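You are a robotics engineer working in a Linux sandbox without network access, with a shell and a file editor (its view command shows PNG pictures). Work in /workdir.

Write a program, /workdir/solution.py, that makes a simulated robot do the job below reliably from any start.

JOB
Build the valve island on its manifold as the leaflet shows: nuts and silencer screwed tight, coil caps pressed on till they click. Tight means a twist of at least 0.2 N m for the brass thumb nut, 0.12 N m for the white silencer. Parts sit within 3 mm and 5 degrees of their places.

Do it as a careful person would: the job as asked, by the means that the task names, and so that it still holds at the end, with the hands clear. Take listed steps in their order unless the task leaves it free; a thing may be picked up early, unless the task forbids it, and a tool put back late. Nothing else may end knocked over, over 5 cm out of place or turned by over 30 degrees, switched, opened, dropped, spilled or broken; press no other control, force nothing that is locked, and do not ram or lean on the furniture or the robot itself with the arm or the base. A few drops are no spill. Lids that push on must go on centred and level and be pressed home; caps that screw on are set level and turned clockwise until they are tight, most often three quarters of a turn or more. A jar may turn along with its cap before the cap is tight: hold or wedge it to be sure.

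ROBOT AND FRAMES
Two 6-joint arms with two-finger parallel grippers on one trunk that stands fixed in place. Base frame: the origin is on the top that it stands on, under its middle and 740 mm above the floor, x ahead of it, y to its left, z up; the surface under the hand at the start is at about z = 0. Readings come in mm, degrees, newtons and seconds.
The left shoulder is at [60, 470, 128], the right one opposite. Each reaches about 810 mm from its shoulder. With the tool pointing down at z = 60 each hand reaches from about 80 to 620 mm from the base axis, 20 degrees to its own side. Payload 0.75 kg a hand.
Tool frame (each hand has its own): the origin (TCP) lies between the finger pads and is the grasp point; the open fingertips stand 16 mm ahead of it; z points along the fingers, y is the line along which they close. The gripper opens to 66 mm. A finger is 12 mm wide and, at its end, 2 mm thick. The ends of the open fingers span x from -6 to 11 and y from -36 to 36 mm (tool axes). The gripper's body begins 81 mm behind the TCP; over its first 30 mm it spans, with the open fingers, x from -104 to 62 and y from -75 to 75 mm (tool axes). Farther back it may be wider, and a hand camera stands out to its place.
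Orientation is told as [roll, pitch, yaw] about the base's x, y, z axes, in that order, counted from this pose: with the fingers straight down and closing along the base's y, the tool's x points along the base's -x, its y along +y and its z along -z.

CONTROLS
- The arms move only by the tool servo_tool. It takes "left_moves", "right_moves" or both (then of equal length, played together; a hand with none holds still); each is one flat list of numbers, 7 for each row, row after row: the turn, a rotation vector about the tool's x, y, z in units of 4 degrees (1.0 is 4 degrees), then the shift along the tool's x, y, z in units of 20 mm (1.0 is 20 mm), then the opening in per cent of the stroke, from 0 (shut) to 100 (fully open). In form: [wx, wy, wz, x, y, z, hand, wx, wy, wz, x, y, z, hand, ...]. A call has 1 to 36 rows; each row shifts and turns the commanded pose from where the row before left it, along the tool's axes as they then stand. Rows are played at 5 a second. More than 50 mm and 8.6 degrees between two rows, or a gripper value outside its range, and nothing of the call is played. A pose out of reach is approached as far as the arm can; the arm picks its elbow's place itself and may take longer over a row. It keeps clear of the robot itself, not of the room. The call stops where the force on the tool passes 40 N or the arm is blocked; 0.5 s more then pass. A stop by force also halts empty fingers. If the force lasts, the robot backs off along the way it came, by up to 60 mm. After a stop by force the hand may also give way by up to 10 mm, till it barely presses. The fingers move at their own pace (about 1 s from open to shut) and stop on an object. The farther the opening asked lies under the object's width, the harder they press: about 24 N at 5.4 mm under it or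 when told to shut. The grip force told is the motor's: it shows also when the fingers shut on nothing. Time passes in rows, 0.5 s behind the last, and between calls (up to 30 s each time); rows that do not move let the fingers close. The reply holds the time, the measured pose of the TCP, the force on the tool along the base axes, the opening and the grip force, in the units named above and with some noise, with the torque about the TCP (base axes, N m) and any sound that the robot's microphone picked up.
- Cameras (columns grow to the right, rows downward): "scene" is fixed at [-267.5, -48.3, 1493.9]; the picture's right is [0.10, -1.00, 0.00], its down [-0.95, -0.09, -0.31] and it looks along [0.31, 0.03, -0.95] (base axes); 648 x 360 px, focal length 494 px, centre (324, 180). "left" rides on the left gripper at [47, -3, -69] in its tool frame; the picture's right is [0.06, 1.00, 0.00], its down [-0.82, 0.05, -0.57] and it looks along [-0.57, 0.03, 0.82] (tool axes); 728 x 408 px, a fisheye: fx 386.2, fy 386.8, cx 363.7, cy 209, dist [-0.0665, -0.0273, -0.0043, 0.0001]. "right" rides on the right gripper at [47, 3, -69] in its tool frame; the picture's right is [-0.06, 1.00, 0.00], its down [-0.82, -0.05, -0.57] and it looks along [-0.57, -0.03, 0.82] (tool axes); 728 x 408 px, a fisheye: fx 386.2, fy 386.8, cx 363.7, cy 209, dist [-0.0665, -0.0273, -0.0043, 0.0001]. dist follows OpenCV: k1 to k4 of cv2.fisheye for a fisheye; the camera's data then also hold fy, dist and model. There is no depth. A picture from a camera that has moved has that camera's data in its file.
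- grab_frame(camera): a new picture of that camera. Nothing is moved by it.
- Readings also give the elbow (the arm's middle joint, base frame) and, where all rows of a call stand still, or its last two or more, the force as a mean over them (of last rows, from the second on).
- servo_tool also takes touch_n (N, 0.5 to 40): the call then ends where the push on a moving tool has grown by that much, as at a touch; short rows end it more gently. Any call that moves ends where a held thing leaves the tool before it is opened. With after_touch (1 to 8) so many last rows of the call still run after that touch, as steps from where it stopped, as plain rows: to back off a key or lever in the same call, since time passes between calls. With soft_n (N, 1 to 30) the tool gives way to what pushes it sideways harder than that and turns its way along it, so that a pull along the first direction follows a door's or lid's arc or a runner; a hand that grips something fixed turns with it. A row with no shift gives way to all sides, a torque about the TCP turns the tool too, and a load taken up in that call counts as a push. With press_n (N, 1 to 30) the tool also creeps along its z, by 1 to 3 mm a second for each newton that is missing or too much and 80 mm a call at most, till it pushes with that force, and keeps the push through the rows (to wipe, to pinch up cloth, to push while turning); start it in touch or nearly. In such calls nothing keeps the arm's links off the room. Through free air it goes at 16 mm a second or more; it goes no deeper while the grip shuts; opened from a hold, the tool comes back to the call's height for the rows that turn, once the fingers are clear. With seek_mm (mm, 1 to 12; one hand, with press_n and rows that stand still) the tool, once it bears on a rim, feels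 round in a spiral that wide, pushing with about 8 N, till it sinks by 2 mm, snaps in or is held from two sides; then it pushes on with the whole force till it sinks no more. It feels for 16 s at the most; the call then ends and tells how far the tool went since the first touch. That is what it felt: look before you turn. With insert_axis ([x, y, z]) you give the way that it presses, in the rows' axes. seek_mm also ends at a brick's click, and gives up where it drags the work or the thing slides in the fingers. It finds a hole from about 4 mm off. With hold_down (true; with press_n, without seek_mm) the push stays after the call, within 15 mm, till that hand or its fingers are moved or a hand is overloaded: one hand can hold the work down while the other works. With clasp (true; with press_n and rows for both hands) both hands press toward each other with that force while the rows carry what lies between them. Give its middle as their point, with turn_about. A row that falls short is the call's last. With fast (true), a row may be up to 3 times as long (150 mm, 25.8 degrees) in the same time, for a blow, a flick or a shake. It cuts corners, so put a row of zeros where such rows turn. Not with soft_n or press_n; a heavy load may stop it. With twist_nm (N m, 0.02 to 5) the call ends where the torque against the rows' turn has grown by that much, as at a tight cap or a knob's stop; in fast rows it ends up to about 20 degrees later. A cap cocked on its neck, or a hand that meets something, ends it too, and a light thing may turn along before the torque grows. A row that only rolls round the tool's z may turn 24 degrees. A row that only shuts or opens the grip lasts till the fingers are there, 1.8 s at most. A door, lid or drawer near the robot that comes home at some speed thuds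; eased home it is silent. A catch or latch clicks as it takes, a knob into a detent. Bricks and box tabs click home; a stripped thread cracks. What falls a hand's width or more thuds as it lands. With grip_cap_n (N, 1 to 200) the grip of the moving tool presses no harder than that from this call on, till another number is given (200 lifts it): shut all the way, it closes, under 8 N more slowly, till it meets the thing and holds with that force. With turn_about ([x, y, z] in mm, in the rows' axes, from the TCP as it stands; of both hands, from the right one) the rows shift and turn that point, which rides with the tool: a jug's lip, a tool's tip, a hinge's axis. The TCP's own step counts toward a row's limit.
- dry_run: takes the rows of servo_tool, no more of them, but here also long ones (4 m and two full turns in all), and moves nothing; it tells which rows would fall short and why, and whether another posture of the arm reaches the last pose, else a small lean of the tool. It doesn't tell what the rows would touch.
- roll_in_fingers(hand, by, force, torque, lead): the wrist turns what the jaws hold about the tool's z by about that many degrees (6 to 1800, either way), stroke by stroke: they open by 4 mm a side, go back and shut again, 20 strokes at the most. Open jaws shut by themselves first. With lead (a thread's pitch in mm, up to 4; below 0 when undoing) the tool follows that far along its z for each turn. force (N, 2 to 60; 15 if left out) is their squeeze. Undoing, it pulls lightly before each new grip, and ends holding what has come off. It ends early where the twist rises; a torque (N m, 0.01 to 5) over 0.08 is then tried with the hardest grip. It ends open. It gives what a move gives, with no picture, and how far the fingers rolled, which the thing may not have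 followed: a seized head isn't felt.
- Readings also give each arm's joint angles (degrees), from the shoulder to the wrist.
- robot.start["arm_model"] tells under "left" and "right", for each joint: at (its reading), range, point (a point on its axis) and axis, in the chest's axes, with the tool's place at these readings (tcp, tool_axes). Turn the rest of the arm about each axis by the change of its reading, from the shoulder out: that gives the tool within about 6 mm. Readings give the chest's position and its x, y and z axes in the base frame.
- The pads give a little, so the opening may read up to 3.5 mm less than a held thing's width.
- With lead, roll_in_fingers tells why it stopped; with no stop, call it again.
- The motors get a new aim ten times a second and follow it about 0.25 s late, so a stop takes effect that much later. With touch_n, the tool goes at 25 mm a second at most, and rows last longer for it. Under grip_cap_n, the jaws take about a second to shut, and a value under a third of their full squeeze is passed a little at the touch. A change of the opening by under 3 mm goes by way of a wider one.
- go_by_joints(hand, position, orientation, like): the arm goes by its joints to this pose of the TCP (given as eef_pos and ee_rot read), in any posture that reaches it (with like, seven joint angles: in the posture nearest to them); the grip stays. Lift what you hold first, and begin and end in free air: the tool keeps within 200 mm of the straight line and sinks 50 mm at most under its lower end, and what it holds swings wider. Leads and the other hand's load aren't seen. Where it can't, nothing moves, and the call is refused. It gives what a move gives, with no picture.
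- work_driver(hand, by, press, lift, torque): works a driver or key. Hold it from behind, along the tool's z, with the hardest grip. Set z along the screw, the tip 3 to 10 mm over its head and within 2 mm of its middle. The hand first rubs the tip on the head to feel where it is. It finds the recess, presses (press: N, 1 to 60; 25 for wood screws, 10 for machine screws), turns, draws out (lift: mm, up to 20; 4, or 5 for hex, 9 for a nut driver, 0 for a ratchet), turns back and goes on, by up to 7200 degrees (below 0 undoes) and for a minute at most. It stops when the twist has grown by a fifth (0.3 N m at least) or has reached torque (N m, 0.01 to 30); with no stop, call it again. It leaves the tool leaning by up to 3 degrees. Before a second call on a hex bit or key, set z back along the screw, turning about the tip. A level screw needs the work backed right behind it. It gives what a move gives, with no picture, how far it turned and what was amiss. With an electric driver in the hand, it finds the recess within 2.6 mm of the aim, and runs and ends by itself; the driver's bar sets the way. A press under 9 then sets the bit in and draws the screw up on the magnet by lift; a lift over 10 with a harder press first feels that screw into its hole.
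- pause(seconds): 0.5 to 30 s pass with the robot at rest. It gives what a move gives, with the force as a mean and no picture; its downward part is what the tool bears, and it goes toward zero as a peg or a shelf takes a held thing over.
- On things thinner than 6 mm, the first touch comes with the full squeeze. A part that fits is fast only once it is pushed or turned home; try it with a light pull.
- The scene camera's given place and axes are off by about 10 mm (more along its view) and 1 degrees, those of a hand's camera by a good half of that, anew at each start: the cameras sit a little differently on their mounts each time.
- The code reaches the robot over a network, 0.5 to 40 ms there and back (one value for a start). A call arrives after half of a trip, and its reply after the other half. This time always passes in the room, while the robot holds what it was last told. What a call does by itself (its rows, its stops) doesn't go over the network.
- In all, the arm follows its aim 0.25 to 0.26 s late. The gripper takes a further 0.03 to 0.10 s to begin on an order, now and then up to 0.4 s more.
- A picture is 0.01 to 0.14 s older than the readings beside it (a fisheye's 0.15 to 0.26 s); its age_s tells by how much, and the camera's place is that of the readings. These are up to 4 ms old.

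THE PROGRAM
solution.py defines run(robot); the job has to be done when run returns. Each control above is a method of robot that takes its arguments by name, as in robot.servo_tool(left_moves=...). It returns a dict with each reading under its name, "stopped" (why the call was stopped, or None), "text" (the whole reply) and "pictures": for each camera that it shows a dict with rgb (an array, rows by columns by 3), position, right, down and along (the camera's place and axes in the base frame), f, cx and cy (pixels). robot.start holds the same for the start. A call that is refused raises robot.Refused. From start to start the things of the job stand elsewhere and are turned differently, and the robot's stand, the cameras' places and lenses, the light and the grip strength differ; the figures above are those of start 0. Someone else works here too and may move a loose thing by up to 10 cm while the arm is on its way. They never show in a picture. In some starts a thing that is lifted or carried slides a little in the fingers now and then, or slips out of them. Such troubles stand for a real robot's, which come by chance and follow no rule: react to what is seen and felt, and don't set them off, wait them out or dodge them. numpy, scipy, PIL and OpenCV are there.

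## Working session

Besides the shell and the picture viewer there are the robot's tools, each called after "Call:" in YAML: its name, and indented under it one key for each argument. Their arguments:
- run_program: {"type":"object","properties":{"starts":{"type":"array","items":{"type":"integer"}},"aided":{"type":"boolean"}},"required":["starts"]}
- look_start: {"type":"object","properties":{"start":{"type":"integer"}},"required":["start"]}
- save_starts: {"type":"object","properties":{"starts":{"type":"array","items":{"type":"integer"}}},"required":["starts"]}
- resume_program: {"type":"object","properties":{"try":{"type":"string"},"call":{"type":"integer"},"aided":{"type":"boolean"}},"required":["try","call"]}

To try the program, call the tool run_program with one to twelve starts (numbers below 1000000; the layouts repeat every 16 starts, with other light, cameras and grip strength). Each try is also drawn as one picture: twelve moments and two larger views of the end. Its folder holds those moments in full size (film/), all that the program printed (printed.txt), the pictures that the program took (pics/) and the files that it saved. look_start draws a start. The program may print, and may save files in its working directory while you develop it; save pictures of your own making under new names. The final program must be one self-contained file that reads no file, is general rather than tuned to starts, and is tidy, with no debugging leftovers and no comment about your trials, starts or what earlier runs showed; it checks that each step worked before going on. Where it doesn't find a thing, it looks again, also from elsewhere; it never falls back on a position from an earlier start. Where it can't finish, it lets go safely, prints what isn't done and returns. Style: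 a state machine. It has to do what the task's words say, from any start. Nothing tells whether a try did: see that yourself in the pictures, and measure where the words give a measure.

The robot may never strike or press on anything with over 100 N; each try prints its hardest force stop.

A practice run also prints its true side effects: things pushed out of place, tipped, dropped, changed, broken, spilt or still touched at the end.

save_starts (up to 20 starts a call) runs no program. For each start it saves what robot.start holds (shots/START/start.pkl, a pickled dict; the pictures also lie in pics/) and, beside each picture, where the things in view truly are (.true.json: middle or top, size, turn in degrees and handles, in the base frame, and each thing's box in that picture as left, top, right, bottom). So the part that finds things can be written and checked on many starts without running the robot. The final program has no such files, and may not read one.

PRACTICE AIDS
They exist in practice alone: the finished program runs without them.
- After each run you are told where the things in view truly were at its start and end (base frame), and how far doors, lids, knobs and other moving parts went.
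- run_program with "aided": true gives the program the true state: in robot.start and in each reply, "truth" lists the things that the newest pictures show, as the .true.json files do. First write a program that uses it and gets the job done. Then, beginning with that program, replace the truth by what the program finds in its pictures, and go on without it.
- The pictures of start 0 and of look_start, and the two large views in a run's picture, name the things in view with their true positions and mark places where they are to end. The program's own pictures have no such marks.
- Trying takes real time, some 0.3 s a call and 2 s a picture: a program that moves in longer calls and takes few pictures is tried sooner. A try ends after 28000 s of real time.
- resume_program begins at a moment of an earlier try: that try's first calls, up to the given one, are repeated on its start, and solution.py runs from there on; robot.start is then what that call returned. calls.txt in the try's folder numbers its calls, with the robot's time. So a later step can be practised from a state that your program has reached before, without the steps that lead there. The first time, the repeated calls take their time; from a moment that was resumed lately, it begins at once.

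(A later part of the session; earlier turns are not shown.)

```bash
cd /workdir; cat src/c_vision.py
```

```text
from b_shapes import *


# -------------------------------------------------------------------------------------------------- vision

class Picture:
    """A picture of a hand's fisheye camera, with the camera's pose and the pixels that show no finger."""

    def __init__(self, data, pose, mount, width, grey=150.0):
        self.rgb, self.pose, self.grey, self.kept_slopes = data["rgb"], pose, grey, {}
        self.focal, self.centre, self.bend = np.array([data["f"], data["fy"]]), (data["cx"], data["cy"]), data["dist"]
        self.smooth = cv2.GaussianBlur(self.rgb.astype(np.float32), (0, 0), 0.8)
        self.clear = np.zeros(self.rgb.shape[:2], np.uint8)
        cv2.circle(self.clear, tuple(map(int, self.centre)), 352, 1, -1)
        self.clear[:3], self.clear[-3:] = 0, 0
        for sign, z in itertools.product((-1, 1), np.arange(16, -56, -8)) if mount is not None else ():
            corners = finger_corners(width, sign, z) + finger_corners(width, sign, z - 8)
            outline = cv2.convexHull(self.project(apply(pose @ inverse(mount), corners)).astype(np.int32))
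            cv2.fillConvexPoly(self.clear, outline, 0)
            cv2.polylines(self.clear, [outline], True, 0, 7)

    @property
    def eye(self):
        return self.pose[:3, 3]

    def project(self, points):
        local = (points - self.eye) @ self.pose[:3, :3]
        radius = np.hypot(local[..., 0], local[..., 1]) + 1e-9
        angle = np.minimum(np.arctan2(radius, local[..., 2]), 1.3)
        square, k = angle * angle, self.bend
        scale = angle * (1 + square * (k[0] + square * (k[1] + square * (k[2] + square * k[3])))) / radius
        return local[..., :2] * scale[..., None] * self.focal + self.centre

    def shows(self, pixels):
        return read_at(self.clear, pixels, cv2.INTER_NEAREST) > 0

    def colours(self, points):
        """The colours at these places against the table's grey, and which of the places are in view."""
        pixels = self.project(points)
        return (read_at(self.smooth, pixels) / self.grey).astype(np.float32), self.shows(pixels)

    def slopes(self, blur):
        """How the blurred colours change across and down the picture."""
        if blur not in self.kept_slopes:
            soft = cv2.GaussianBlur(self.smooth, (0, 0), blur)
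            self.kept_slopes = {blur: [cv2.Sobel(soft, -1, *way) / 8 * self.clear[..., None] for way in ((1, 0), (0, 1))]}
        return self.kept_slopes[blur]

    def hidden(self, points, things, grow):
        """Which points lie behind any of these (shape, pose) pairs."""
        behind = np.zeros(len(points), bool)
        if len(points) and things:
            middle = points.mean(0)
            sight, size = middle - self.eye, np.linalg.norm(points - middle, axis=1).max() + grow
            for shape, pose in things:
                centre, half = shape.bounds
                way = apply(pose, centre) - self.eye
                if np.linalg.norm(way - sight * min(1, way @ sight / (sight @ sight))) < np.linalg.norm(half) + size:
                    back = inverse(pose)
                    behind |= shape.hides(apply(back, self.eye), apply(back, points), grow)
        return behind

    def edge_rows(self, shape, pose, others=(), every=1):
        """The shape's edge points that are in view, in its own frame."""
        rows = shape.edges_from(apply(inverse(pose), self.eye))[::every]
        rows = rows[self.shows(self.project(apply(pose, rows[:, 0])))]
        places = apply(pose, rows[:, 0])
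        return rows[~(self.hidden(places, shape.members(pose), -0.25) | self.hidden(places, others, 0.3))]

    def trace(self, rows, pose):
        """The places of these edge points, their pixels, their outward normals in the picture and their tones."""
        places = apply(pose, rows[:, :1] + 0.1 * rows[:, :3] * [[0], [1], [1]])
        pixels, along, out = self.project(places).transpose(1, 0, 2)
        normals = (along - pixels)[:, ::-1] * (1, -1)
        normals /= np.linalg.norm(normals, axis=1, keepdims=True) + 1e-12
        normals[(normals * (out - pixels)).sum(1) < 0] *= -1
        return places[:, 0], pixels, normals, rows[:, 3]

    def edges(self, shape, pose, others=(), every=1):
        return self.trace(self.edge_rows(shape, pose, others, every), pose)

    def nearest_edges(self, pixels, normals, tones, reach):
        """How far along each normal the likeliest edge of that tone lies, and how sharp it is (0 to 1)."""
        steps = np.arange(-reach - 1.5, reach + 1.6, 0.5)
        colours = read_at(self.smooth, pixels[:, None] + normals[:, None] * steps[:, None], cv2.INTER_CUBIC)
        rise = toned(colours[:, 2:] - colours[:, :-2], tones[:, None])
        before, at, after, steps = rise[:, :-2], rise[:, 1:-1], rise[:, 2:], steps[2:-2]
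        sharp = np.where((at > before) & (at >= after) & (at > 1.5), at / (np.abs(at) + 8), 0)
        best = np.arange(len(at)), (sharp * np.exp(-(steps / reach) ** 2)).argmax(1)
        bend = np.minimum(before[best] - 2 * at[best] + after[best], -1e-6)
        return np.where(sharp[best] > 0, steps[best[1]] + 0.25 * (before - after)[best] / bend, 0), sharp[best]


def read_at(image, pixels, mode=cv2.INTER_LINEAR):
    if pixels.size == 0:
        return np.zeros(pixels.shape[:-1] + image.shape[2:], image.dtype)
    grid = pixels.astype(np.float32).reshape(-1, pixels.shape[-2], 2)
    return cv2.remap(image, grid, None, mode).reshape(pixels.shape[:-1] + image.shape[2:])


def toned(change, tones, plain=1.0):
    """A colour change measured along the tone, or its size where there is no tone."""
    return np.where(tones.any(-1), (change * tones).sum(-1), plain * np.linalg.norm(change, axis=-1))


@dataclass
class Fit:
    """A pose, what the edges say of it (an information matrix in its own axes) and the share of them found."""
    pose: np.ndarray
    information: np.ndarray
    support: float
    points: int


def fit(views, pose, doubt, others=(), reaches=(6, 4, 3, 2, 2), about=None):
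    """Moves the pose till the shapes' edges lie on those of the pictures; views are (picture, shape) pairs.

    doubt holds the standard deviations of the pose's departure from about (by default, where it starts).
    """
    about, prior = pose if about is None else about, np.diag(1 / doubt ** 2)
    for count, reach in enumerate(reaches):
        if count % 3 == 0:
            in_view = [(picture, picture.edge_rows(shape, pose, others)) for picture, shape in views]
        rows = []
        for picture, edge_rows in in_view:
            places, pixels, normals, tones = picture.trace(edge_rows, pose)
            pulls = ((picture.project(places + 0.01 * pose[:3, :3].T[:, None]) - pixels) * normals).sum(2).T / 0.01
            if len(places):
                rows.append(np.c_[np.cross(apply(inverse(pose), places), pulls), pulls,
                                  np.stack(picture.nearest_edges(pixels, normals, tones, reach), 1)])
        if not rows:
            return Fit(pose, np.zeros((6, 6)), 0.0, 0)
        rows = np.concatenate(rows)
        slopes, gaps, sharp = rows[:, :6], rows[:, 6], rows[:, 7]
        departure, step = to_vector(inverse(about) @ pose), np.zeros(6)
        for scale in np.maximum(reach / np.arange(2, 6), 0.5):
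            weights = sharp / (1 + ((gaps - slopes @ step) / scale) ** 2) ** 2 / (2 * scale) ** 2
            information = slopes.T @ (slopes * weights[:, None])
            step = np.linalg.solve(information + prior, slopes.T @ (weights * gaps) - prior @ departure)
        pose = pose @ from_vector(step)
    found = (np.abs(gaps - slopes @ step) < 1) * np.minimum(2 * sharp, 1)
    return Fit(pose, information, found.mean(), len(found))


def scan(views, poses, offsets, blur, others=(), every=2):
    """For each pose, the offset that lays the shapes best on the pictures' edges: (score, pose), best first."""
    results = []
    for pose in poses:
        total, count = np.zeros(len(offsets)), 1
        for picture, shape in views:
            across, down = picture.slopes(blur)
            places, _, normals, tones = picture.edges(shape, pose, others, every)
            pixels = picture.project(places + offsets[:, None])
            rise = toned(read_at(across, pixels) * normals[:, :1] + read_at(down, pixels) * normals[:, 1:], tones, 0.5)
            total, count = total + (rise / (np.abs(rise) + 2)).sum(1), count + len(places)
        results.append((total.max() / count, shift(*offsets[total.argmax()]) @ pose))
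    return sorted(results, key=lambda result: -result[0])


def adjoint(pose):
    """Carries a small turn and shift from the pose's axes into those that it is given in."""
    matrix = np.kron(np.eye(2), pose[:3, :3])
    matrix[3:, :3] = np.cross(pose[:3, 3], pose[:3, :3].T).T
    return matrix


def find_manifold(picture):
    """Searches the middle of the table, in a picture whose pose is only roughly known."""
    views = [(picture, MANIFOLD)]
    starts = scan(views, [shift(x=320) @ turn(2, yaw * DEG) for yaw in steps(24, 3)],
                  grid(steps(140, 5), steps(140, 5), [0]), blur=2.5, every=5)
    return max((fit(views, pose, spread(5, 30), reaches=(14, 12, 10, 8, 6, 4, 3, 2, 2)) for _, pose in starts[:3]),
               key=lambda found: found.support)


def find_leaflet(pictures):
    """The pose of the board, which leans back behind the manifold, and how well it matches (0 to 1)."""
    views = [(picture, LEAFLET) for picture in pictures]
    poses = [shift(x=150) @ turn(2, yaw * DEG) @ LEAFLET_LEAN for yaw in steps(12, 1.5)]
    score, pose = scan(views, poses, grid(steps(60, 3), steps(120, 6), [0]), blur=3, every=4)[0]
    return pose, score


def has_colour(colours, name):
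    most = colours.max(-1, keepdims=True)
    values, (low, high) = np.concatenate([colours / (most + 1e-9), most], -1), np.transpose(COLOURS[name])
    return ((values >= low - 1e-4) & (values <= high + 1e-4)).all(-1)


def outline_scores(picture, kind, points, scale):
    """How well the outline and colour of the kind's top show round each point of a square grid, and at what yaw."""
    colours, seen = picture.colours(points)
    coloured = has_colour(colours, kind.colour) & seen
    layers = np.dstack([np.log(colours + 0.05), coloured]).astype(np.float32)
    layers[~seen, :3] = np.nan
    long, wide, middle = kind.length / scale, kind.width / scale, (len(points) - 1) / 2
    best, best_yaw = np.zeros((2, *seen.shape), np.float32)
    span = 1 if not kind.ends else 90 if kind.length < 1.2 * kind.width else 180
    for yaw in np.arange(0, span, min(12, 900 / kind.length)) if coloured.sum() > 0.3 * long * wide else ():
        rotate = cv2.getRotationMatrix2D((middle, middle), -yaw, 1)
        turned = cv2.warpAffine(layers, rotate, seen.shape)
        score = cv2.blur(turned[..., 3], (round(0.7 * wide), round(0.8 * long)))
        for way, half, size in ((0, long / 2, (round(0.7 * wide), 1)), (1, wide / 2, (1, round(0.8 * long)))):
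            change = cv2.transform(cv2.absdiff(np.roll(turned, 1, way), np.roll(turned, -1, way)), np.c_[1.0, 1, 1, 0])
            cv2.patchNaNs(change, 0)
            side = cv2.blur(change / (change + 0.3), size)
            ends = np.roll(side, round(half), way) * np.roll(side, -round(half), way)
            score *= np.sqrt(np.maximum(ends, 0.25 if kind is BAR and way == 0 else 0))
        score = cv2.warpAffine(score, rotate, seen.shape, flags=cv2.WARP_INVERSE_MAP + cv2.INTER_LINEAR)
        best_yaw[score > best] = yaw * DEG
        best = np.maximum(best, score)
    return best, best_yaw, seen


def spot(pictures, kind, others, near=None, radius=370):
    """Poses where the pictures agree that such a part may stand, best first; near a place, if one is given."""
    scale = 3.0 if kind.length > 50 else 2.0
    size = np.r_[np.ptp(TABLE, axis=0) / scale + 1].astype(int)
    total, views, best, best_yaw = np.zeros((4, *size), np.float32)
    axis = steps(radius, scale)
    for picture in pictures:
        middle = np.round(((picture.eye if near is None else near)[:2] - TABLE[0]) / scale).astype(int)
        x, y = TABLE[0] + scale * middle
        points = grid(x + axis, y + axis, [kind.top + kind.rest]).reshape(len(axis), len(axis), 3)
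        score, yaw, seen = outline_scores(picture, kind, points, scale)
        coarse = points[::5, ::5]
        free = ~picture.hidden(coarse.reshape(-1, 3), others, -4).reshape(coarse.shape[:2])
        seen &= cv2.resize(free.astype(np.uint8), seen.shape, interpolation=cv2.INTER_NEAREST) > 0
        weight = cv2.erode(seen.astype(np.float32), np.ones((round(20 / scale),) * 2))
        weight *= (np.hypot(*np.meshgrid(axis, axis)) < radius) / np.linalg.norm(points - picture.eye, axis=2) ** 3
        onto_table = np.c_[np.eye(2), middle[::-1] - len(axis) // 2]
        score, yaw, weight = (cv2.warpAffine(layer, onto_table, size[::-1], flags=cv2.INTER_NEAREST)
                              for layer in (score, yaw, weight))
        total += weight * cv2.GaussianBlur(cv2.dilate(score, np.ones((3, 3))), (3, 3), 0)
        views += weight
        best_yaw = np.where(weight * score ** 3 > best, yaw, best_yaw)
        best = np.maximum(best, weight * score ** 3)
    score = total / (views + 0.2 / 400 ** 3)
    peaks = np.argwhere((score > 0.12) & (score == cv2.dilate(score, np.ones((9, 9)))))
    found = [(score[i, j], shift(*TABLE[0] + (scale * i, scale * j), kind.rest) @ turn(2, best_yaw[i, j])) for i, j in peaks]
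    return sorted(found, key=lambda result: -result[0])


def coloured_share(picture, kind, pose, others=()):
    """The share of the part's top, where that is in view, that has the kind's colour."""
    points = apply(pose, [(x, y, kind.top + 0.5) for x, y in kind.patches])
    colours, seen = picture.colours(points)
    seen &= ~picture.hidden(points, [(kind.shape, pose), *others], 0)
    return has_colour(colours[seen], kind.colour).sum() / max(seen.sum(), 0.4 * len(points))


def examine(picture, kind, pose, others, slack=5.0):
    """Fits a loose part that stands within slack of this pose. Its support counts its colour too."""
    views, swing = [(picture, kind.shape)], (slack + 4) / kind.length
    poses = [pose @ turn(2, yaw * swing) for yaw in ((-1, -0.5, 0, 0.5, 1) if kind.ends else (0,))]
    along = steps(16 * slack, 2) if kind is BAR else steps(slack, 1.25)
    pose = scan(views, poses, grid(along, steps(slack, 1.25), [0]) @ pose[:3, :3].T, 1.5, others, every=3)[0][1]
    doubt = spread(((8, 2, 5) if kind is BAR else (0.4, 0.4, 5)), (5, 5, 6 if kind.rest else 2))
    found = fit(views, pose, doubt, others, reaches=(9, 7, 5, 3, 2, 2) if kind is BAR else (5, 3, 2, 2))
    found.support *= min(1.0, coloured_share(picture, kind, found.pose, others) / 0.7)
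    return found


def ways_round(kind, pose):
    """The poses that the outline of the part's top does not tell apart."""
    count = 4 if kind is COIL else 2 if kind.ends == 1 else 1
    return [pose @ turn(2, 2 * np.pi * k / count) for k in range(count)]


class Calibration:
    """Where an arm's tool and camera truly are in the world, given its joint readings."""

    DOUBT = np.r_[np.array([30, 0.5, 0.5, 4, 4, 4]) * DEG, 1000, 1000, 15]
    WOBBLE = spread(0.12, 0.35)

    def __init__(self, side, told_mount):
        self.side, self.told_mount, self.seen_mount = side, told_mount, told_mount
        self.sightings, self.grey = [], 150.0
        self.adopt(np.zeros(15))

    def adopt(self, values):
        """The values: the base's yaw, five joint offsets, the base's place, the camera's move on its mount."""
        self.values, self.offsets = values, np.r_[0, values[1:6]]
        self.base = shift(*values[6:9]) @ turn(2, values[0])
        self.mount = from_vector(values[9:]) @ self.seen_mount

    def tool(self, q):
        return self.base @ forward(self.side, q + self.offsets)

    def joints(self, tool):
        return joints_for(self.side, inverse(self.base) @ tool) - self.offsets

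    def joints_in(self, data):
        return joints_for(self.side, camera_reading(data) @ inverse(self.told_mount))

    def picture(self, data, width):
        return Picture(data, self.tool(self.joints_in(data)) @ self.mount, self.mount, width, self.grey)

    def see_fingers(self, shots):
        """Finds the camera's place on the tool from (picture data, opening) pairs."""
        views = [(Picture(data, self.told_mount, None, width), finger_shape(width)) for data, width in shots]
        start = scan(views, [np.eye(4)], grid(steps(12, 1), steps(12, 1), steps(24, 2)), blur=2.5, every=4)[0][1]
        found = fit(views, start, spread(0.6, 8), reaches=(10, 8, 6, 4, 3, 2, 2))
        self.seen_mount = inverse(found.pose) @ self.told_mount
        self.adopt(self.values)
        return found.support > 0.6

    def see_manifold(self, data, picture, found):
        """Adds a view in which the manifold was found, and fits the values to all such views."""
        camera = inverse(found.pose) @ picture.pose
        carry = adjoint(inverse(camera))
        covariance = carry @ np.linalg.inv(found.information + np.diag(1 / spread(5, 30) ** 2)) @ carry.T
        weights = np.linalg.inv(np.linalg.cholesky(covariance + np.diag(self.WOBBLE ** 2)))
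        if not self.sightings:
            base = inverse(shift(*found.pose[:2, 3]) @ turn(2, heading(found.pose)))
            self.adopt(np.r_[heading(base), np.zeros(5), base[:3, 3], np.zeros(6)])
        self.sightings.append((self.joints_in(data), camera, weights))

        def misfit(values):
            self.adopt(values)
            gaps = [w @ to_vector(inverse(self.tool(q) @ self.mount) @ seen) for q, seen, w in self.sightings]
            return np.concatenate([*gaps, values[:9] / self.DOUBT, values[9:] / spread(0.3, 0.25)])

        scale = np.r_[[DEG] * 6, [4] * 3, spread(1, 4)]
        self.adopt(least_squares(misfit, self.values, loss="soft_l1", x_scale=scale, ftol=1e-4).x)
```

```bash
cd /workdir; cat src/d_arm.py src/e_plan.py
```

```text
from c_vision import *


# ----------------------------------------------------------------------------------------------------- arms

class Trouble(Exception):
    """A step that did not work."""


class Arm:
    """One arm, moved by world poses. Its joints come to rest short of their aims, which is allowed for here."""

    STROKE = 66.0
    FRICTION = np.array([0.1, 0.8, 0.35, 0.12, 0.15, 0.15]) * DEG

    def __init__(self, robot, side):
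        self.robot, self.side = robot, side
        mount = inverse(tool_reading(robot.start, side)) @ camera_reading(robot.start["pictures"][side])
        self.calibration = Calibration(side, mount)
        self.read(robot.start)
        self.aim, self.goal, self.opening, self.lost_aim = self.q, self.q, self.STROKE, True
        self.ways, self.sag = np.zeros(6), np.array([0, 1.05, 0.55, 0, -0.1, 0]) * DEG

    def read(self, reply):
        self.reply, self.width = reply, reply[self.side + "_width"]
        self.q = joints_for(self.side, tool_reading(reply, self.side))
        return reply

    @property
    def pose(self):
        return self.calibration.tool(self.q)

    @property
    def meant(self):
        """Where the tool was last sent."""
        return self.calibration.tool(self.goal)

    def reaches(self, pose):
        q = self.calibration.joints(pose)
        return bool(((q > JOINT_RANGE[0]) & (q < JOINT_RANGE[1])).all())

    @property
    def shoulder(self):
        return apply(self.calibration.base, SHOULDERS[self.side])

    def radius(self, places):
        return np.linalg.norm((places - self.shoulder)[..., :2], axis=-1)

    def ceiling(self, pose):
        """How high the tool can be lifted from this pose before the arm is stretched."""
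        wrist = pose[:3, 3] - HAND * pose[:3, 2] - self.shoulder
        return pose[2, 3] - wrist[2] + np.sqrt(max(600 ** 2 - wrist[:2] @ wrist[:2], 0))

    def look(self):
        self.data = self.robot.grab_frame(camera=self.side)["pictures"][self.side]
        return self.calibration.picture(self.data, self.width)

    def play(self, aims, **options):
        """Sends these joint aims as rows of the tool. After a stop the aim is only roughly known."""
        rows = []
        for aim in aims:
            count = 1 + int(np.max(np.linalg.norm(self.step(self.aim, aim).reshape(2, 3), axis=1) / (8 * DEG, 45)))
            for before, after in itertools.pairwise(np.linspace(self.aim, aim, count + 1)):
                rows.append([*self.step(before, after) / spread(4, 20), 100 * self.opening / self.STROKE])
            self.aim = aim
        for first in range(0, len(rows), 36):
            moves = {self.side + "_moves": np.ravel(rows[first:first + 36]).tolist()}
            if self.read(self.robot.servo_tool(**moves, **options))["stopped"]:
                self.aim, self.goal, self.lost_aim = self.q - self.sag + self.ways * self.FRICTION, self.q, True
                break
        return self.reply["stopped"]

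    def step(self, before, after):
        return to_vector(inverse(forward(self.side, before)) @ forward(self.side, after))

    def follow(self, path, learn=0.0, **options):
        """Goes through these joint angles, a row each. A move that ends in free air can learn how the joints sag."""
        start, aims = self.goal, [self.aim]
        for q in path:
            moving = np.abs(q - self.goal) > 0.04 * DEG
            self.ways = np.where(moving, np.sign(q - self.goal), self.ways)
            self.goal = np.where(moving, q, self.goal)
            aims.append(np.where(moving, q - self.sag + self.ways * self.FRICTION, aims[-1]))
        stopped = self.play(aims[1:] + aims[-1:], **options)
        if stopped and learn:
            raise Trouble(f"the {self.side} arm was stopped: {stopped}")
        self.sag = self.sag + learn * (self.q - self.goal) * (self.goal != start)
        return stopped

    def glide(self, goal, step=5.0, **options):
        """Goes straight to a pose nearby, by step a row."""
        start = self.meant
        count = 1 + int(np.max(np.linalg.norm(to_vector(inverse(start) @ goal).reshape(2, 3), axis=1) / (step * DEG, step)))
        return self.follow([self.calibration.joints(between(start, goal, k / count)) for k in range(1, count + 1)], **options)

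    def land(self, goal, tolerance, tries=4):
        """Comes down on the goal till it is that near sideways; every joint arrives the same way each time."""
        swing = np.array([0.45, 0, 0, -1.0, 0, 1.0]) * DEG
        for count in range(tries):
            path = [self.calibration.joints(shift(z=height) @ goal) - share * swing
                    for height, share in ((13, 1), (13, 1), (10, 0.6), (7, 0.25), (4.5, 0), (2, 0), (0, 0))]
            rows = 1 + int(np.linalg.norm(self.meant[:3, 3] - goal[:3, 3] - 13 * UP) / 12)
            self.follow([*np.linspace(self.goal, path[0], rows + 1)[1:-1], *path], learn=0.6)
            if apart(self.pose, goal) < tolerance:
                return

    def relax(self):
        """Takes the load off what the tool touches."""
        self.goal, self.ways = self.q, np.zeros(6)
        self.play([self.q - self.sag])

    def grip(self, opening, rows=2, **options):
        self.opening = float(np.clip(opening, 0, self.STROKE))
        self.play([self.aim] * rows, **options)

    def regain_aim(self):
        """In free air, names the aim anew, so that it is exactly known."""
        if self.lost_aim:
            pose = forward(self.side, self.aim) @ DOWN
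            self.read(self.robot.go_by_joints(
                hand=self.side, position=pose[:3, 3].tolist(), like=self.reply[self.side + "_joint angles"],
                orientation=Rotation.from_matrix(pose[:3, :3]).as_euler("xyz", degrees=True).tolist()))
            self.lost_aim = False
from d_arm import *


# ------------------------------------------------------------------------------------------------- planning

@dataclass(eq=False)
class Part:
    kind: Kind
    pose: np.ndarray
    mounted: bool = False


def find_parts(pictures, kind, count, things):
    """Up to so many parts of this kind that the pictures show besides the known things."""
    tried, found = [], []
    for _, seed in spot(pictures, kind, things):
        if len(tried) >= count + 8 or sum(support > 0.7 for support, _ in found) >= count:
            break
        if any(apart(seed, pose) < 12 for pose in tried) or clearance(apply(seed, [(0, 0, 3)]), things) < 6:
            continue
        tried.append(seed)
        others = [(shape, pose) for shape, pose in things if shape in (ROBOT, LEAFLET, MANIFOLD) or apart(pose, seed) < 200]
        shown = [len(picture.edge_rows(kind.shape, seed, others, 3)) / np.linalg.norm(picture.eye - seed[:3, 3])
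                 for picture in pictures]
        views = [pictures[i] for i in np.argsort(shown)[::-1][:3] if shown[i] > 0.45 * max(shown)]
        fits = [[examine(picture, kind, pose, others) for picture in views] for pose in ways_round(kind, seed)]
        if views:
            best = max(fits, key=lambda row: sum(each.support for each in row))
            found.append((np.mean([each.support for each in best]), max(best, key=lambda each: each.support).pose))
    parts = []
    for support, pose in sorted(found, key=lambda each: -each[0]):
        if support > 0.3 and all(apart(pose, part.pose) > 0.8 * kind.width for part in parts):
            parts.append(Part(kind, pose))
    return parts[:count]


class plain_places:
    """Tells which places of the table some picture shows bare."""

    def __init__(self, pictures):
        points = grid(*(np.arange(low, high, 3) for low, high in TABLE.T), [0]).reshape(-1, len(np.arange(*TABLE[:, 1], 3)), 3)
        bare = np.zeros(points.shape[:2], bool)
        for picture in pictures:
            colours, seen = picture.colours(points)
            rough = cv2.morphologyEx(colours.mean(2), cv2.MORPH_GRADIENT, np.ones((3, 3)))
            near = np.linalg.norm(points - picture.eye, axis=2) < 520
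            even = seen & near & (rough < 0.07) & (np.ptp(colours, axis=2) < 0.07) & (np.abs(colours.mean(2) - 0.95) < 0.3)
            bare |= cv2.erode(even.astype(np.uint8), np.ones((5, 5))) > 0
        self.bare = bare

    def __call__(self, points):
        cells = np.clip(np.round((points[:, :2] - TABLE[0]) / 3).astype(int), 0, np.array(self.bare.shape) - 1)
        return self.bare[tuple(cells.T)]


def level(pose):
    return shift(*pose[:3, 3]) @ turn(2, heading(pose))


def around(pose, things, radius=170.0):
    """The things that a hand at this pose might touch."""
    return [(shape, own) for shape, own in things if apart(pose, own) < radius + np.linalg.norm(shape.bounds)]


def alike(kind, pose):
    """The poses in which the part would stand just as in this one."""
    count = kind.ends or 12
    return [pose @ turn(2, 2 * np.pi * k / count) for k in range(count)]


def lean_and_yaw(tool):
    """Splits the tool's turn into a yaw of the upright tool and the rotation vector that then leans it."""
    axis = np.cross(tool[:3, 2], UP)
    lean = axis * np.arccos(np.clip(-tool[2, 2], -1, 1)) / (np.linalg.norm(axis) + 1e-12)
    return lean, heading(from_vector([*-lean, 0, 0, 0]) @ tool @ DOWN)


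def crossing(arm, goal, via):
    """The tool's poses on the way to the goal, straight but for a bend over via, with the wrist kept in range."""
    (lean, yaw), (last_lean, last_yaw) = lean_and_yaw(arm.meant), lean_and_yaw(goal)
    change = arm.calibration.joints(goal) - arm.goal
    swing = last_yaw - yaw + 2 * np.pi * np.round((change[0] - change[5] - last_yaw + yaw) / (2 * np.pi))
    corners = np.array([arm.meant[:2, 3], *([] if via is None else [via]), goal[:2, 3]])
    along = np.r_[0, np.cumsum(np.linalg.norm(np.diff(corners, axis=0), axis=1) + 1e-6)]
    rise = goal[2, 3] - arm.meant[2, 3]
    count = 2 + int(max(along[-1] / 18, abs(rise) / 18, abs(swing) / (6 * DEG), np.linalg.norm(last_lean - lean) / (4 * DEG)))
    return [from_vector([*lean + share * (last_lean - lean), *(np.interp(share * along[-1], along, c) for c in corners.T),
                         arm.meant[2, 3] + share * rise]) @ turn(2, yaw + share * swing) @ DOWN
            for share in np.linspace(0, 1, count)]


def route(arm, goal, points, things, margin=12.0):
    """The poses of a way to the goal that rises just enough for these points of the tool to clear the things."""
    best, least = None, np.inf
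    for via in (None, *itertools.product((-220, -120, 0), (-340, -200, 0, 200, 340))):
        poses = crossing(arm, goal, via)
        ceilings = np.array([arm.ceiling(pose) for pose in poses])
        heights = np.array([pose[2, 3] for pose in poses])
        for height in np.arange(heights.min(), 330, 12):
            cost = 18 * len(poses) + 2 * (height - heights.min()) + 100 * (via is not None)
            raised = [shift(z=z) @ pose for z, pose in zip(np.minimum(np.maximum(heights, height), ceilings) - heights, poses)]
            if cost >= least or not all(map(arm.reaches, raised[1:-1])):
                break
            if clearance(np.concatenate([apply(pose, points) for pose in raised]), things) >= margin:
                best, least = raised, cost
    if best is None:
        raise Trouble(f"the {arm.side} arm has no free way")
    return best


def upright_way(start, end, step=15.0):
    count = int(abs(end[2, 3] - start[2, 3]) / step + 0.9)
    return [between(start, end, k / count) for k in range(1, count + 1)]


@dataclass(eq=False)
class Grasp:
    """An arm, its tool's pose in the part's frame and the opening with which the fingers fit round the part."""
    arm: Arm
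    grip: np.ndarray
    opening: float
    score: float


def grasps(arms, part, things, pitches=(0, -15, 15, -30, 30)):
    """The ways to take the part where it stands, best first."""
    kind, found, things = part.kind, [], around(part.pose, things)
    yaws = np.arange(0, 360, 180 if kind.ends else 30) * DEG
    for arm, yaw, pitch, place in itertools.product(arms, yaws, pitches, kind.places):
        along = shift(x=place) @ turn(2, yaw) if kind.ends else turn(2, yaw) @ shift(x=-place)
        grip = shift(z=kind.hold + 5 * abs(np.sin(pitch * DEG))) @ along @ turn(1, pitch * DEG) @ DOWN @ shift(-4, 0, -16)
        tool = level(part.pose) @ grip
        if arm.reaches(tool) and arm.reaches(shift(z=90) @ tool):
            rooms = [(min(gap / 2, clearance(apply(tool, hand_points(kind.width + gap)), things)), gap) for gap in (16, 10, 6)]
            room, gap = max(rooms)
            if room > 1:
                cramped = max(0, np.abs(arm.calibration.joints(tool)[5]) / DEG - 135) / 10
                found.append(Grasp(arm, grip, kind.width + gap, min(room, 6) - abs(pitch) / 3 - abs(place) / 8 - cramped))
    return sorted(found, key=lambda grasp: -grasp.score)


def room_to_put(arm, kind, tool, things, above):
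    """How much room the opened hand has at this pose; below zero if it cannot come down there from above."""
    if not (arm.reaches(tool) and arm.reaches(shift(z=above) @ tool)):
        return -1.0
    return clearance(apply(shift(z=4) @ tool, hand_points(kind.width + 8)), things, 8)


def best_seat(arm, kind, grip, seat, things):
    """Of the ways round that the part may sit, the one that suits this grip best: (room, pose)."""
    if tilt(grip @ DOWN) > 8 * DEG:
        return -1.0, seat
    things = around(seat, things)
    options = [(room_to_put(arm, kind, pose @ grip, things, kind.entry + 20), pose) for pose in alike(kind, seat)]
    return max(options, key=lambda option: option[0] + np.cos(heading(option[1] @ grip @ DOWN)))
```

```bash
cd /workdir; cat src/f_job.py; cat build.py devtail.py tr.sh show.py
```

```text
from e_plan import *


# -------------------------------------------------------------------------------------------------- the job

# Poses of the right tool in the base frame (x, y, z, yaw and pitch in degrees); the left one's are mirrored.
PARK = (270, -410, 270, 0, 10)
FINGER_VIEW = (250, -250, 220, 0, 25)
FIRST_VIEWS = [(300, -120, 240, 15, 10), (240, -110, 290, 30, 10), (300, -220, 280, 80, 15), (220, -140, 330, 10, 10)]
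SURVEY_VIEWS = [(220, -140, 340, -90, 30), (300, -420, 300, -90, 30), (340, -380, 300, -30, 15),
                (300, -300, 300, 60, 15), (300, -300, 300, 120, 15), (240, -110, 290, 30, 10)]


class Job:
    """The state machine: each state is a method that returns the next one."""

    def __init__(self, robot):
        self.robot = robot
        self.arms = [Arm(robot, side) for side in SHOULDERS]
        self.steps, self.parts, self.fixed = leaflet_steps(), [], []
        self.arm, self.part, self.grasp, self.grip, self.spot = None, None, None, None, None

    def run(self, state):
        while state:
            state = state()

    # -- moving

    def things(self, *but):
        return self.fixed + [(part.kind.shape, part.pose) for part in self.parts if part not in but]

    def view_pose(self, arm, view):
        x, y, z, yaw, pitch = view
        sign = -1 if arm.side == "left" else 1
        return arm.calibration.base @ tool_pose((x, sign * y, z), sign * yaw * DEG, pitch * DEG)

    def use(self, arm):
        """Makes this the working arm, with the other one out of its way."""
        if self.arm not in (None, arm):
            self.travel(self.view_pose(self.arm, PARK), Arm.STROKE)
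        self.arm = arm

    def travel(self, goal, opening=None):
        arm, holding = self.arm, self.grip is not None
        arm.regain_aim()
        points = hand_points(round(max(arm.width, opening or 0)))[::3]
        if holding:
            points = np.r_[points, apply(inverse(self.grip), self.part.kind.points)]
        poses = route(arm, goal, points, self.things(self.part) if holding else self.things())
        rise = upright_way(arm.meant, poses[0])
        if opening is not None and rise:
            arm.follow([arm.calibration.joints(pose) for pose in rise])
            rise = []
        arm.opening = arm.opening if opening is None else opening
        cross = poses[1:] if holding else poses[::-2][::-1]
        arm.follow([arm.calibration.joints(pose) for pose in rise + cross + upright_way(poses[-1], goal)], learn=0.5)

    def gaze(self, point, yaw, pitch, distance):
        """The tool's pose that has this point in the upper middle of the picture."""
        pose = tool_pose((0, 0, 0), yaw, pitch)
        return shift(*point - apply(pose @ self.arm.calibration.mount, (0, 0.2 * distance, distance))) @ pose

    # -- getting to know the arms and the table

    def calibrate(self):
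        for arm in self.arms:
            self.use(arm)
            self.travel(self.view_pose(arm, PARK))
        for arm in self.arms:
            self.use(arm)
            self.fixed = [(ROBOT, arm.calibration.base)]
            self.find_fingers()
            self.find_world()
            self.travel(self.view_pose(arm, PARK))
            self.arm = None
        self.fixed = [(ROBOT, self.arms[0].calibration.base), (MANIFOLD, np.eye(4))]
        return self.survey

    def find_fingers(self):
        arm = self.arm
        for view in (FINGER_VIEW, *SURVEY_VIEWS):
            self.travel(self.view_pose(arm, view))
            shots = []
            for opening in (23, Arm.STROKE):
                arm.grip(opening, rows=3)
                arm.look()
                shots.append((arm.data, arm.width))
            if arm.calibration.see_fingers(shots):
                return
        raise Trouble(f"the {arm.side} camera does not show the fingers")

    def find_world(self):
        arm, calibration = self.arm, self.arm.calibration
        for view in FIRST_VIEWS:
            self.travel(self.view_pose(arm, view))
            picture = arm.look()
            found = find_manifold(picture)
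            if found.support > 0.7:
                break
        else:
            raise Trouble("the manifold was not found")
        calibration.see_manifold(arm.data, picture, found)
        self.fixed = [(ROBOT, calibration.base), (MANIFOLD, np.eye(4)), (LEAFLET, shift(x=120) @ LEAFLET_LEAN)]
        sign = 1 if arm.side == "left" else -1
        for yaw, pitch, distance in ((70, 0, 225), (0, 5, 195), (-60, 10, 215), (20, -15, 200), (120, 15, 215)):
            views = (self.gaze(np.array([0, sign * y, DECK]), -sign * yaw * DEG, pitch * DEG, distance) for y in range(40, 140, 10))
            goal = next((pose for pose in views if arm.reaches(shift(z=15) @ pose)
                         and clearance(apply(pose, hand_points(Arm.STROKE)), self.fixed) > 15), None)
            if goal is not None:
                self.travel(goal)
                self.see_manifold(arm.look(), 20)
        if len(calibration.sightings) < 4:
            raise Trouble(f"the {arm.side} arm could not be calibrated")

    def see_manifold(self, picture, slack):
        views, offsets = [(picture, MANIFOLD)], steps(slack, 2)
        start = scan(views, [turn(2, yaw * DEG) for yaw in steps(4, 2)], grid(offsets, offsets, [0]), 2, every=3)[0][1]
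        found = fit(views, start, spread(3, 15), reaches=(12, 10, 8, 6, 4, 3, 2, 2))
        if found.support > 0.65:
            self.arm.calibration.see_manifold(self.arm.data, picture, found)

    def survey(self):
        pictures = []
        for arm in self.arms[::-1]:
            self.use(arm)
            shots = []
            for view in SURVEY_VIEWS:
                self.travel(self.view_pose(arm, view), Arm.STROKE)
                shots.append(arm.look())
            table = grid(np.arange(-400, 130, 20), steps(560, 20), [0])
            arm.calibration.grey = np.median(np.concatenate(
                [colours[seen] * shot.grey for shot in shots for colours, seen in [shot.colours(table)]]), axis=0)
            for shot in shots:
                shot.grey = arm.calibration.grey
            pictures += shots
        self.fixed[2:] = [(LEAFLET, find_leaflet(pictures)[0])]
        self.plain = plain_places(pictures)
        for kind in KINDS:
            self.parts += find_parts(pictures, kind, kind.count, self.things())
        return self.choose

    # -- one part after another

    def choose(self):
        if not self.steps:
            return None
        kind, seat = self.steps[0]
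        options = []
        for part in self.parts:
            if part.kind is kind and not part.mounted:
                things = self.things(part)
                for grasp in grasps(self.arms, part, things):
                    room = best_seat(grasp.arm, kind, grasp.grip, seat, things)[0]
                    score = grasp.score + (20 + min(room, 5) if room > 1 else 0) + 3 * (part is self.part)
                    options.append((score - apart(part.pose, seat) / 200, part, grasp, room > 1))
        if not options:
            raise Trouble(f"no {kind.name} can be taken")
        _, self.part, self.grasp, direct = max(options, key=lambda option: option[0])
        self.spot = None if direct else self.relay_spot(self.grasp.arm, self.grasp.grip)
        return self.approach

    def relay_spot(self, arm, grip):
        """A free place on the table where this arm can put the part, and from where it can go to its seat."""
        (kind, seat), things = self.steps[0], self.things(self.part)
        takers = [each for each in self.arms if each.reaches(shift(z=70) @ seat @ DOWN) or each.reaches(shift(z=70) @ seat @ turn(2, np.pi) @ DOWN)]
        places = grid(np.arange(-330, 60, 8), steps(420, 8), [0])
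        far = np.maximum(arm.radius(places), np.min([each.radius(places) for each in takers], axis=0))
        places = places[np.argsort(np.maximum(far, 500) + 0.1 * np.hypot(*(places - seat[:3, 3]).T[:2]))[:(far < 575).sum()]]
        outline, tries = grid(steps(kind.length / 2 + 6, 4), steps(kind.width / 2 + 12, 4), [0]), 0
        for place, yaw in itertools.product(places[self.plain(places)], np.arange(0, 360, 30) * DEG):
            pose = shift(*place) @ turn(2, yaw)
            if (self.plain(apply(pose, outline)).all() and room_to_put(arm, kind, pose @ grip, things, 80) > 5
                    and clearance(apply(pose, kind.points), things) > 15):
                if any(grasp.score > 3 and best_seat(grasp.arm, kind, grasp.grip, seat, things)[0] > 1
                       for grasp in grasps(takers, Part(kind, pose), things, pitches=(0,))):
                    return pose
                tries += 1
                if tries > 100:
                    break
        raise Trouble(f"no place to put the {kind.name} down")

    def approach(self):
        part, grasp = self.part, self.grasp
        self.use(grasp.arm)
        tool, things = level(part.pose) @ grasp.grip, self.things()
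        views = (shift(z=lift) @ tool @ shift(x=back) for lift in range(45, 160, 10) for back in (20, 10, 0))
        goal = next((pose for pose in views if self.arm.reaches(pose)
                     and clearance(apply(pose, hand_points(Arm.STROKE)), things) > 14), None)
        if goal is None:
            raise Trouble(f"no view of the {part.kind.name}")
        self.travel(goal, Arm.STROKE)
        picture, others = self.arm.look(), self.things(part)
        found = max((examine(picture, part.kind, pose, others) for pose in ways_round(part.kind, part.pose)),
                    key=lambda each: each.support)
        if found.support < 0.55:
            raise Trouble(f"the {part.kind.name} is not where it was")
        moved = to_vector(inverse(level(part.pose)) @ level(found.pose))
        part.pose = found.pose
        return self.pick if np.hypot(*moved[3:5]) < 10 and abs(moved[2]) < 12 * DEG else self.choose

    def pick(self):
        arm, part, kind = self.arm, self.part, self.part.kind
        tool = level(part.pose) @ self.grasp.grip
        arm.opening = self.grasp.opening
        arm.glide(shift(z=arm.meant[2, 3] - tool[2, 3]) @ tool, 12)
        arm.land(shift(z=kind.top - kind.hold + 5) @ tool, 1.2, tries=3)
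        arm.glide(tool, 4)
        arm.grip(0, rows=4)
        self.grip = inverse(level(part.pose)) @ arm.pose
        if abs(arm.width - kind.width) > 5:
            raise Trouble(f"the fingers missed the {kind.name}")
        arm.glide(shift(z=25) @ arm.meant, 6)
        return self.mount if self.spot is None else self.put_down

    def see_held(self, picture, things):
        """Finds how the part sits in the fingers."""
        kind, tool = self.part.kind, picture.pose @ inverse(self.arm.calibration.mount)
        views, pose = [(picture, kind.shape)], tool @ inverse(self.grip)
        found = fit(views, pose, spread((1, 2, 1), (2, 1, 2)), things, reaches=(9, 7, 5, 3, 2, 2))
        self.grip = inverse(found.pose) @ tool
        return found

    def see_island(self, picture, others):
        island = Group([(MANIFOLD, np.eye(4))] + [(part.kind.shape, part.pose) for part in self.parts if part.mounted])
        return fit([(picture, island)], np.eye(4), spread(0.1, (0.5, 0.5, 0.3)), others, reaches=(5, 4, 3, 2, 2))

    def release(self):
        arm, kind = self.arm, self.part.kind
        arm.relax()
        self.part.pose = level(arm.pose @ inverse(self.grip))
        arm.grip(kind.width + 8, rows=3)
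        self.grip = None
        arm.glide(shift(z=kind.top - kind.hold + 12) @ arm.meant, 6)

    def put_down(self):
        arm = self.arm
        self.travel(shift(z=25) @ self.spot @ self.grip)
        self.see_held(arm.look(), [])
        arm.glide(shift(z=-1) @ self.spot @ self.grip, 4)
        self.release()
        self.part.pose[2, 3] = 0
        return self.choose

    def lower(self, goal):
        """Goes down to the goal in stages, as far as nothing is in the way; tells how far above it that is."""
        arm = self.arm
        for height in [*np.arange(arm.meant[2, 3] - goal[2, 3] - 7, 0, -7), -2]:
            arm.glide(shift(z=height) @ goal, 3.6)
            if arm.pose[2, 3] - goal[2, 3] - height > 3.5:
                break
        return arm.pose[2, 3] - goal[2, 3]

    def mount(self):
        arm, part, (kind, seat) = self.arm, self.part, self.steps[0]
        seat = best_seat(arm, kind, self.grip, seat, self.things(part))[1]
        self.travel(shift(z=kind.entry + 16) @ seat @ self.grip)
        for _ in range(3):
            picture = arm.look()
            held = self.see_held(picture, [])
            island = self.see_island(picture, [(kind.shape, held.pose)])
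            goal = island.pose @ seat @ self.grip
            arm.land(shift(z=kind.entry + 2.5) @ goal, 0.7)
            if self.lower(goal) < 4:
                break
            self.see_held(arm.look(), [])
            arm.glide(shift(z=kind.entry + 10) @ goal)
        else:
            raise Trouble(f"the {kind.name} does not go on")
        self.see_held(arm.look(), [])
        self.release()
        picture = arm.look()
        island = self.see_island(picture, [(kind.shape, seat)])
        found = fit([(picture, kind.shape)], island.pose @ seat, spread(1, 1), self.things(part))
        part.pose, part.mounted = shift(*(inverse(island.pose) @ found.pose)[:2, 3], seat[2, 3]) @ turn(2, heading(found.pose)), True
        self.steps.pop(0)
        return self.choose


def run(robot):
    job = Job(robot)
    job.run(job.calibrate)
"""python3 build.py final | python3 build.py [key=value ...]  (keys: stop, run+call [resume], at, pre, extra)"""
import glob,re,sys
def source():
    out=''
    for f in sorted(glob.glob('/workdir/src/?_*.py')):
        s=open(f).read(); out+=re.sub(r'^from [a-z]_\w+ import \*\n','',s)
    return out
if __name__=='__main__':
    out=source()
    if sys.argv[1:]!=['final']:
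        o=dict(a.split('=',1) for a in sys.argv[1:])
        if 'call' in o: o['call']=int(o['call']); o['state']=f"/workdir/runs/{o['run']}/st/{o['call']:04d}.pkl"; open(o['state'])
        out+=f"\n\nOPT = {o!r}\n"+open('/workdir/devtail.py').read()
        if 'extra' in o: out+='\n'+open(o['extra']).read()
    open('/workdir/solution.py','w').write(out); compile(out,'s','exec'); print(out.count('\n'),'lines')


# ================= DEV =================
import pickle as _pk, os as _os, json as _js, time as _tm, sys as _sys, traceback as _tb
np.set_printoptions(precision=2, suppress=True, linewidth=200)
class Rec:
    def __init__(s, robot, n=0):
        s.r, s.n, s.start, s.Refused = robot, n, robot.start, robot.Refused
        s.f = open('log.pks', 'wb'); s.t = open('trace.txt', 'w', buffering=1); s.t0 = _tm.time(); s.dump('start', {}, robot.start)
    def dump(s, name, kw, r):
        r = dict(r); r['pictures'] = {k: {a: b for a, b in v.items() if a != 'rgb'} for k, v in (r.get('pictures') or {}).items()}
        _pk.dump((s.n, name, kw, r, ARMS()), s.f); s.f.flush()
    def __getattr__(s, name):
        if name.startswith('__'): raise AttributeError(name)
        def call(**kw):
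            t = _tm.time()
            try: r = getattr(s.r, name)(**kw)
            except s.Refused as e:
                s.n += 1; s.dump(name, kw, {'refused': str(e)}); LOG('REFUSED', name, e); raise
            s.n += 1; s.dump(name, kw, r)
            h = kw.get('hand') or kw.get('camera') or ('left' if 'left_moves' in kw else 'right')
            o = {k: (len(v) // 7 if k.endswith('moves') else v) for k, v in kw.items() if k not in ('hand', 'camera', 'position', 'orientation', 'like')}
            a = ARM.get(h); x = ''
            if h + '_eef_pos' in r and a:
                T = a.calibration.tool(joints_for(h, tool_reading(r, h))); x = f"{T[:3, 3].round(1)} e{(T - a.meant)[:3, 3].round(1)} w{r[h + '_width']} g{r[h + '_grasp_force']} F{r[h + '_force']} t{r['t']}"
            extra = [l for l in r['text'].split('\n') if l and not l.startswith(('t:', 'left_', 'right_', 'chest', 'truth', 'left joints', 'right joints'))] if name != 'grab_frame' else ''
            s.t.write(f"  #{s.n} {name[:5]} {h[0]} {' '.join(f'{k[-7:]}={v}' for k, v in o.items())} {x} {extra or ''} [{_tm.time() - t:.1f}]\n")
            return r
        return call
ARM, REC = {}, []
def ARMS(): return {h: dict(aim=a.aim.copy(), goal=a.goal.copy(), ways=a.ways.copy(), sag=a.sag.copy(), opening=a.opening, lost=a.lost_aim) for h, a in ARM.items() if hasattr(a, 'sag')}
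def LOG(*a):
    if REC: REC[0].t.write(' '.join(map(str, a)) + '\n')
def dv(T):
    v = to_vector(T); v[:3] /= DEG; return v
def xyh(T): return np.r_[T[:3, 3], heading(T) / DEG]
_init = Arm.__init__
def _ai(s, robot, side): _init(s, robot, side); ARM[side] = s
Arm.__init__ = _ai
class _P(_pk.Pickler):
    def persistent_id(s, o):
        if isinstance(o, Rec): return 'robot'
        if isinstance(o, (Shape, Kind)):
            for k, v in globals().items():
                if v is o: return k
                if isinstance(v, Kind) and v.shape is o: return k + '.shape'
        if isinstance(o, np.ndarray) and o.shape[:2] == (408, 728): return 'None'
        if isinstance(o, type) and globals().get(o.__name__) is o and o.__module__ == __name__: return o.__name__
class _U(_pk.Unpickler):
    def persistent_load(s, k): return REC[0] if k == 'robot' else eval(k)
def draw(p, things=(), s=1.5, others=(), gamma=.75, text=None):
    im = cv2.resize((255 * (p.rgb / 255.) ** gamma).astype(np.uint8), None, fx=s, fy=s, interpolation=cv2.INTER_CUBIC)
    for sh, T, oth in things:
        _, uv, n, t = p.edges(sh, T, oth)
        if not len(uv): continue
        d, w = p.nearest_edges(uv, n, t, 2)
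        for u, g in zip(uv, (abs(d) < 1) & (w > 0)): cv2.circle(im, tuple(np.round(((u + .5) * s - .5) * 16).astype(int).tolist()), 10, (0, 255, 0) if g else (255, 0, 0), -1, cv2.LINE_AA, 4)
    if text: cv2.putText(im, text, (5, 18), 0, .55, (255, 255, 0), 1, cv2.LINE_AA)
    return im
def nameof(sh): return next((k.name for k in KINDS if k.shape is sh), 'manifold' if sh is MANIFOLD else 'group' if isinstance(sh, Group) else 'shape')
_fit = fit; FITS = {}; QUIET = [0]
def fit(views, pose, doubt, others=(), *a, **k):
    f = _fit(views, pose, doubt, others, *a, **k); p, sh = views[0]
    if not QUIET[0] and REC:
        LOG(f"    fit {nameof(sh)} s{f.support:.2f} n{f.points} at {xyh(f.pose)} tilt {tilt(f.pose) / DEG:.1f} d {dv(inverse(pose) @ f.pose)}")
        if FITS.get('p') is not p: FITS.update(p=p, l={}, n=REC[0].n)
        key = nameof(sh), round(f.pose[0, 3] / 15), round(f.pose[1, 3] / 15)
        if key not in FITS['l'] or FITS['l'][key][0] < f.support: FITS['l'][key] = f.support, (sh, f.pose, others)
        FITS['dirty'] = True
    return f
def flush():
    if FITS.get('dirty'):
        _os.makedirs('dbg', exist_ok=True); FITS['dirty'] = False
        cv2.imwrite(f"dbg/{FITS['n']:04d}.jpg", draw(FITS['p'], [v[1] for v in FITS['l'].values()], text=f"#{FITS['n']} " + ' '.join(f'{k[0]} {v[0]:.2f}' for k, v in FITS['l'].items()))[..., ::-1])
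_look = Arm.look
def _lk(s): flush(); return _look(s)
Arm.look = _lk
_fp = find_parts
def find_parts(*a, **k):
    QUIET[0] += 1; t = _tm.process_time()
    try: r = _fp(*a, **k)
    finally: QUIET[0] -= 1
    LOG('  found', a[1].name, *[xyh(p.pose).round() for p in r], f'{_tm.process_time() - t:.1f}s'); return r
_settle = Arm.land
def _st(s, goal, *a, **k):
    r = _settle(s, goal, *a, **k); LOG('    landed', goal[:3, 3], dv(inverse(goal) @ s.pose), 'sag', s.sag / DEG); return r
Arm.land = _st
def wrap(job_class):
    def make(name, f):
        def state(job):
            flush(); _os.makedirs('st', exist_ok=True); r = REC[0]
            with open(f'st/{r.n:04d}.pkl', 'wb') as h: _P(h).dump((job, name))
            k = job.steps[0] if job.steps else None
            LOG(f"== {name} @{r.n} real {_tm.time() - r.t0:.0f} cpu {_tm.process_time():.0f}", k[0].name + str(k[1][:2, 3]) if k else '', 'part', xyh(job.part.pose) if job.part else '')
            if OPT.get('stop') and eval(OPT['stop']): raise SystemExit
            try: return f(job)
            except Exception as e: LOG('!! ', name, repr(e)); raise
        state.__name__ = name; return state
    for name in STATES:
        if hasattr(job_class, name): setattr(job_class, name, make(name, getattr(job_class, name)))
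STATES = 'calibrate survey choose approach pick put_down mount screw press check search recover inspect finish give_up'.split()
wrap(Job)
_run = run
def run(robot):
    rec = Rec(robot, OPT.get('call', 0)); REC[:] = [rec]
    try:
        if OPT.get('state'):
            job, name = _U(open(OPT['state'], 'rb')).load()
            for a in job.arms:
                ARM[a.side] = a
                if not hasattr(a, 'goal'): a.goal = a.q
            if OPT.get('pre'): exec(OPT['pre'], globals(), dict(job=job))
            job.run(getattr(job, OPT.get('at', name)))
        else: _run(rec)
    except SystemExit: pass
    except Exception: LOG(_tb.format_exc()); print(_tb.format_exc()[-600:])
    flush(); print('real', round(_tm.time() - rec.t0), 'cpu', round(_tm.process_time()), 'calls', rec.n)
#!/bin/bash
# tr.sh RUN [from to] : compact trace
f=$(ls -d /workdir/runs/$1*| head -1)/trace.txt
awk -v a=${2:-0} -v b=${3:-99999} '/^  #/{n=substr($1,2)+0} /^==/{n=substr($3,2)+0} n>=a&&n<=b' $f | grep -v grab_ | sed -E 's/ +/ /g; s/\[ /[/g; s/ \]/]/g; s/t_moves=//; s/ t[0-9.]+ / /; s/ \[[0-9.]+\]$//; s/servo //; s/real [0-9]+ cpu [0-9]+ //' | cut -c1-${W:-200}
import sys,glob,cv2,numpy as np
run=glob.glob(f'/workdir/runs/{sys.argv[1]}*')[0]; ims=[]
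sc=float(sys.argv[2]); 
for n in sys.argv[3:]:
    f=glob.glob(f'{run}/dbg/{int(n):04d}.jpg') if n[0]!='p' else glob.glob(f'{run}/pics/{int(n[1:]):03d}_*.png')
    im=cv2.imread(f[0]); im=cv2.resize(im,(int(728*sc),int(408*sc)),interpolation=cv2.INTER_AREA); ims.append(im)
k=max(1,int(1500//(728*sc)))
while len(ims)%k: ims.append(ims[0]*0)
cv2.imwrite('/workdir/v/a.png',np.vstack([np.hstack(ims[i:i+k]) for i in range(0,len(ims),k)]))
```

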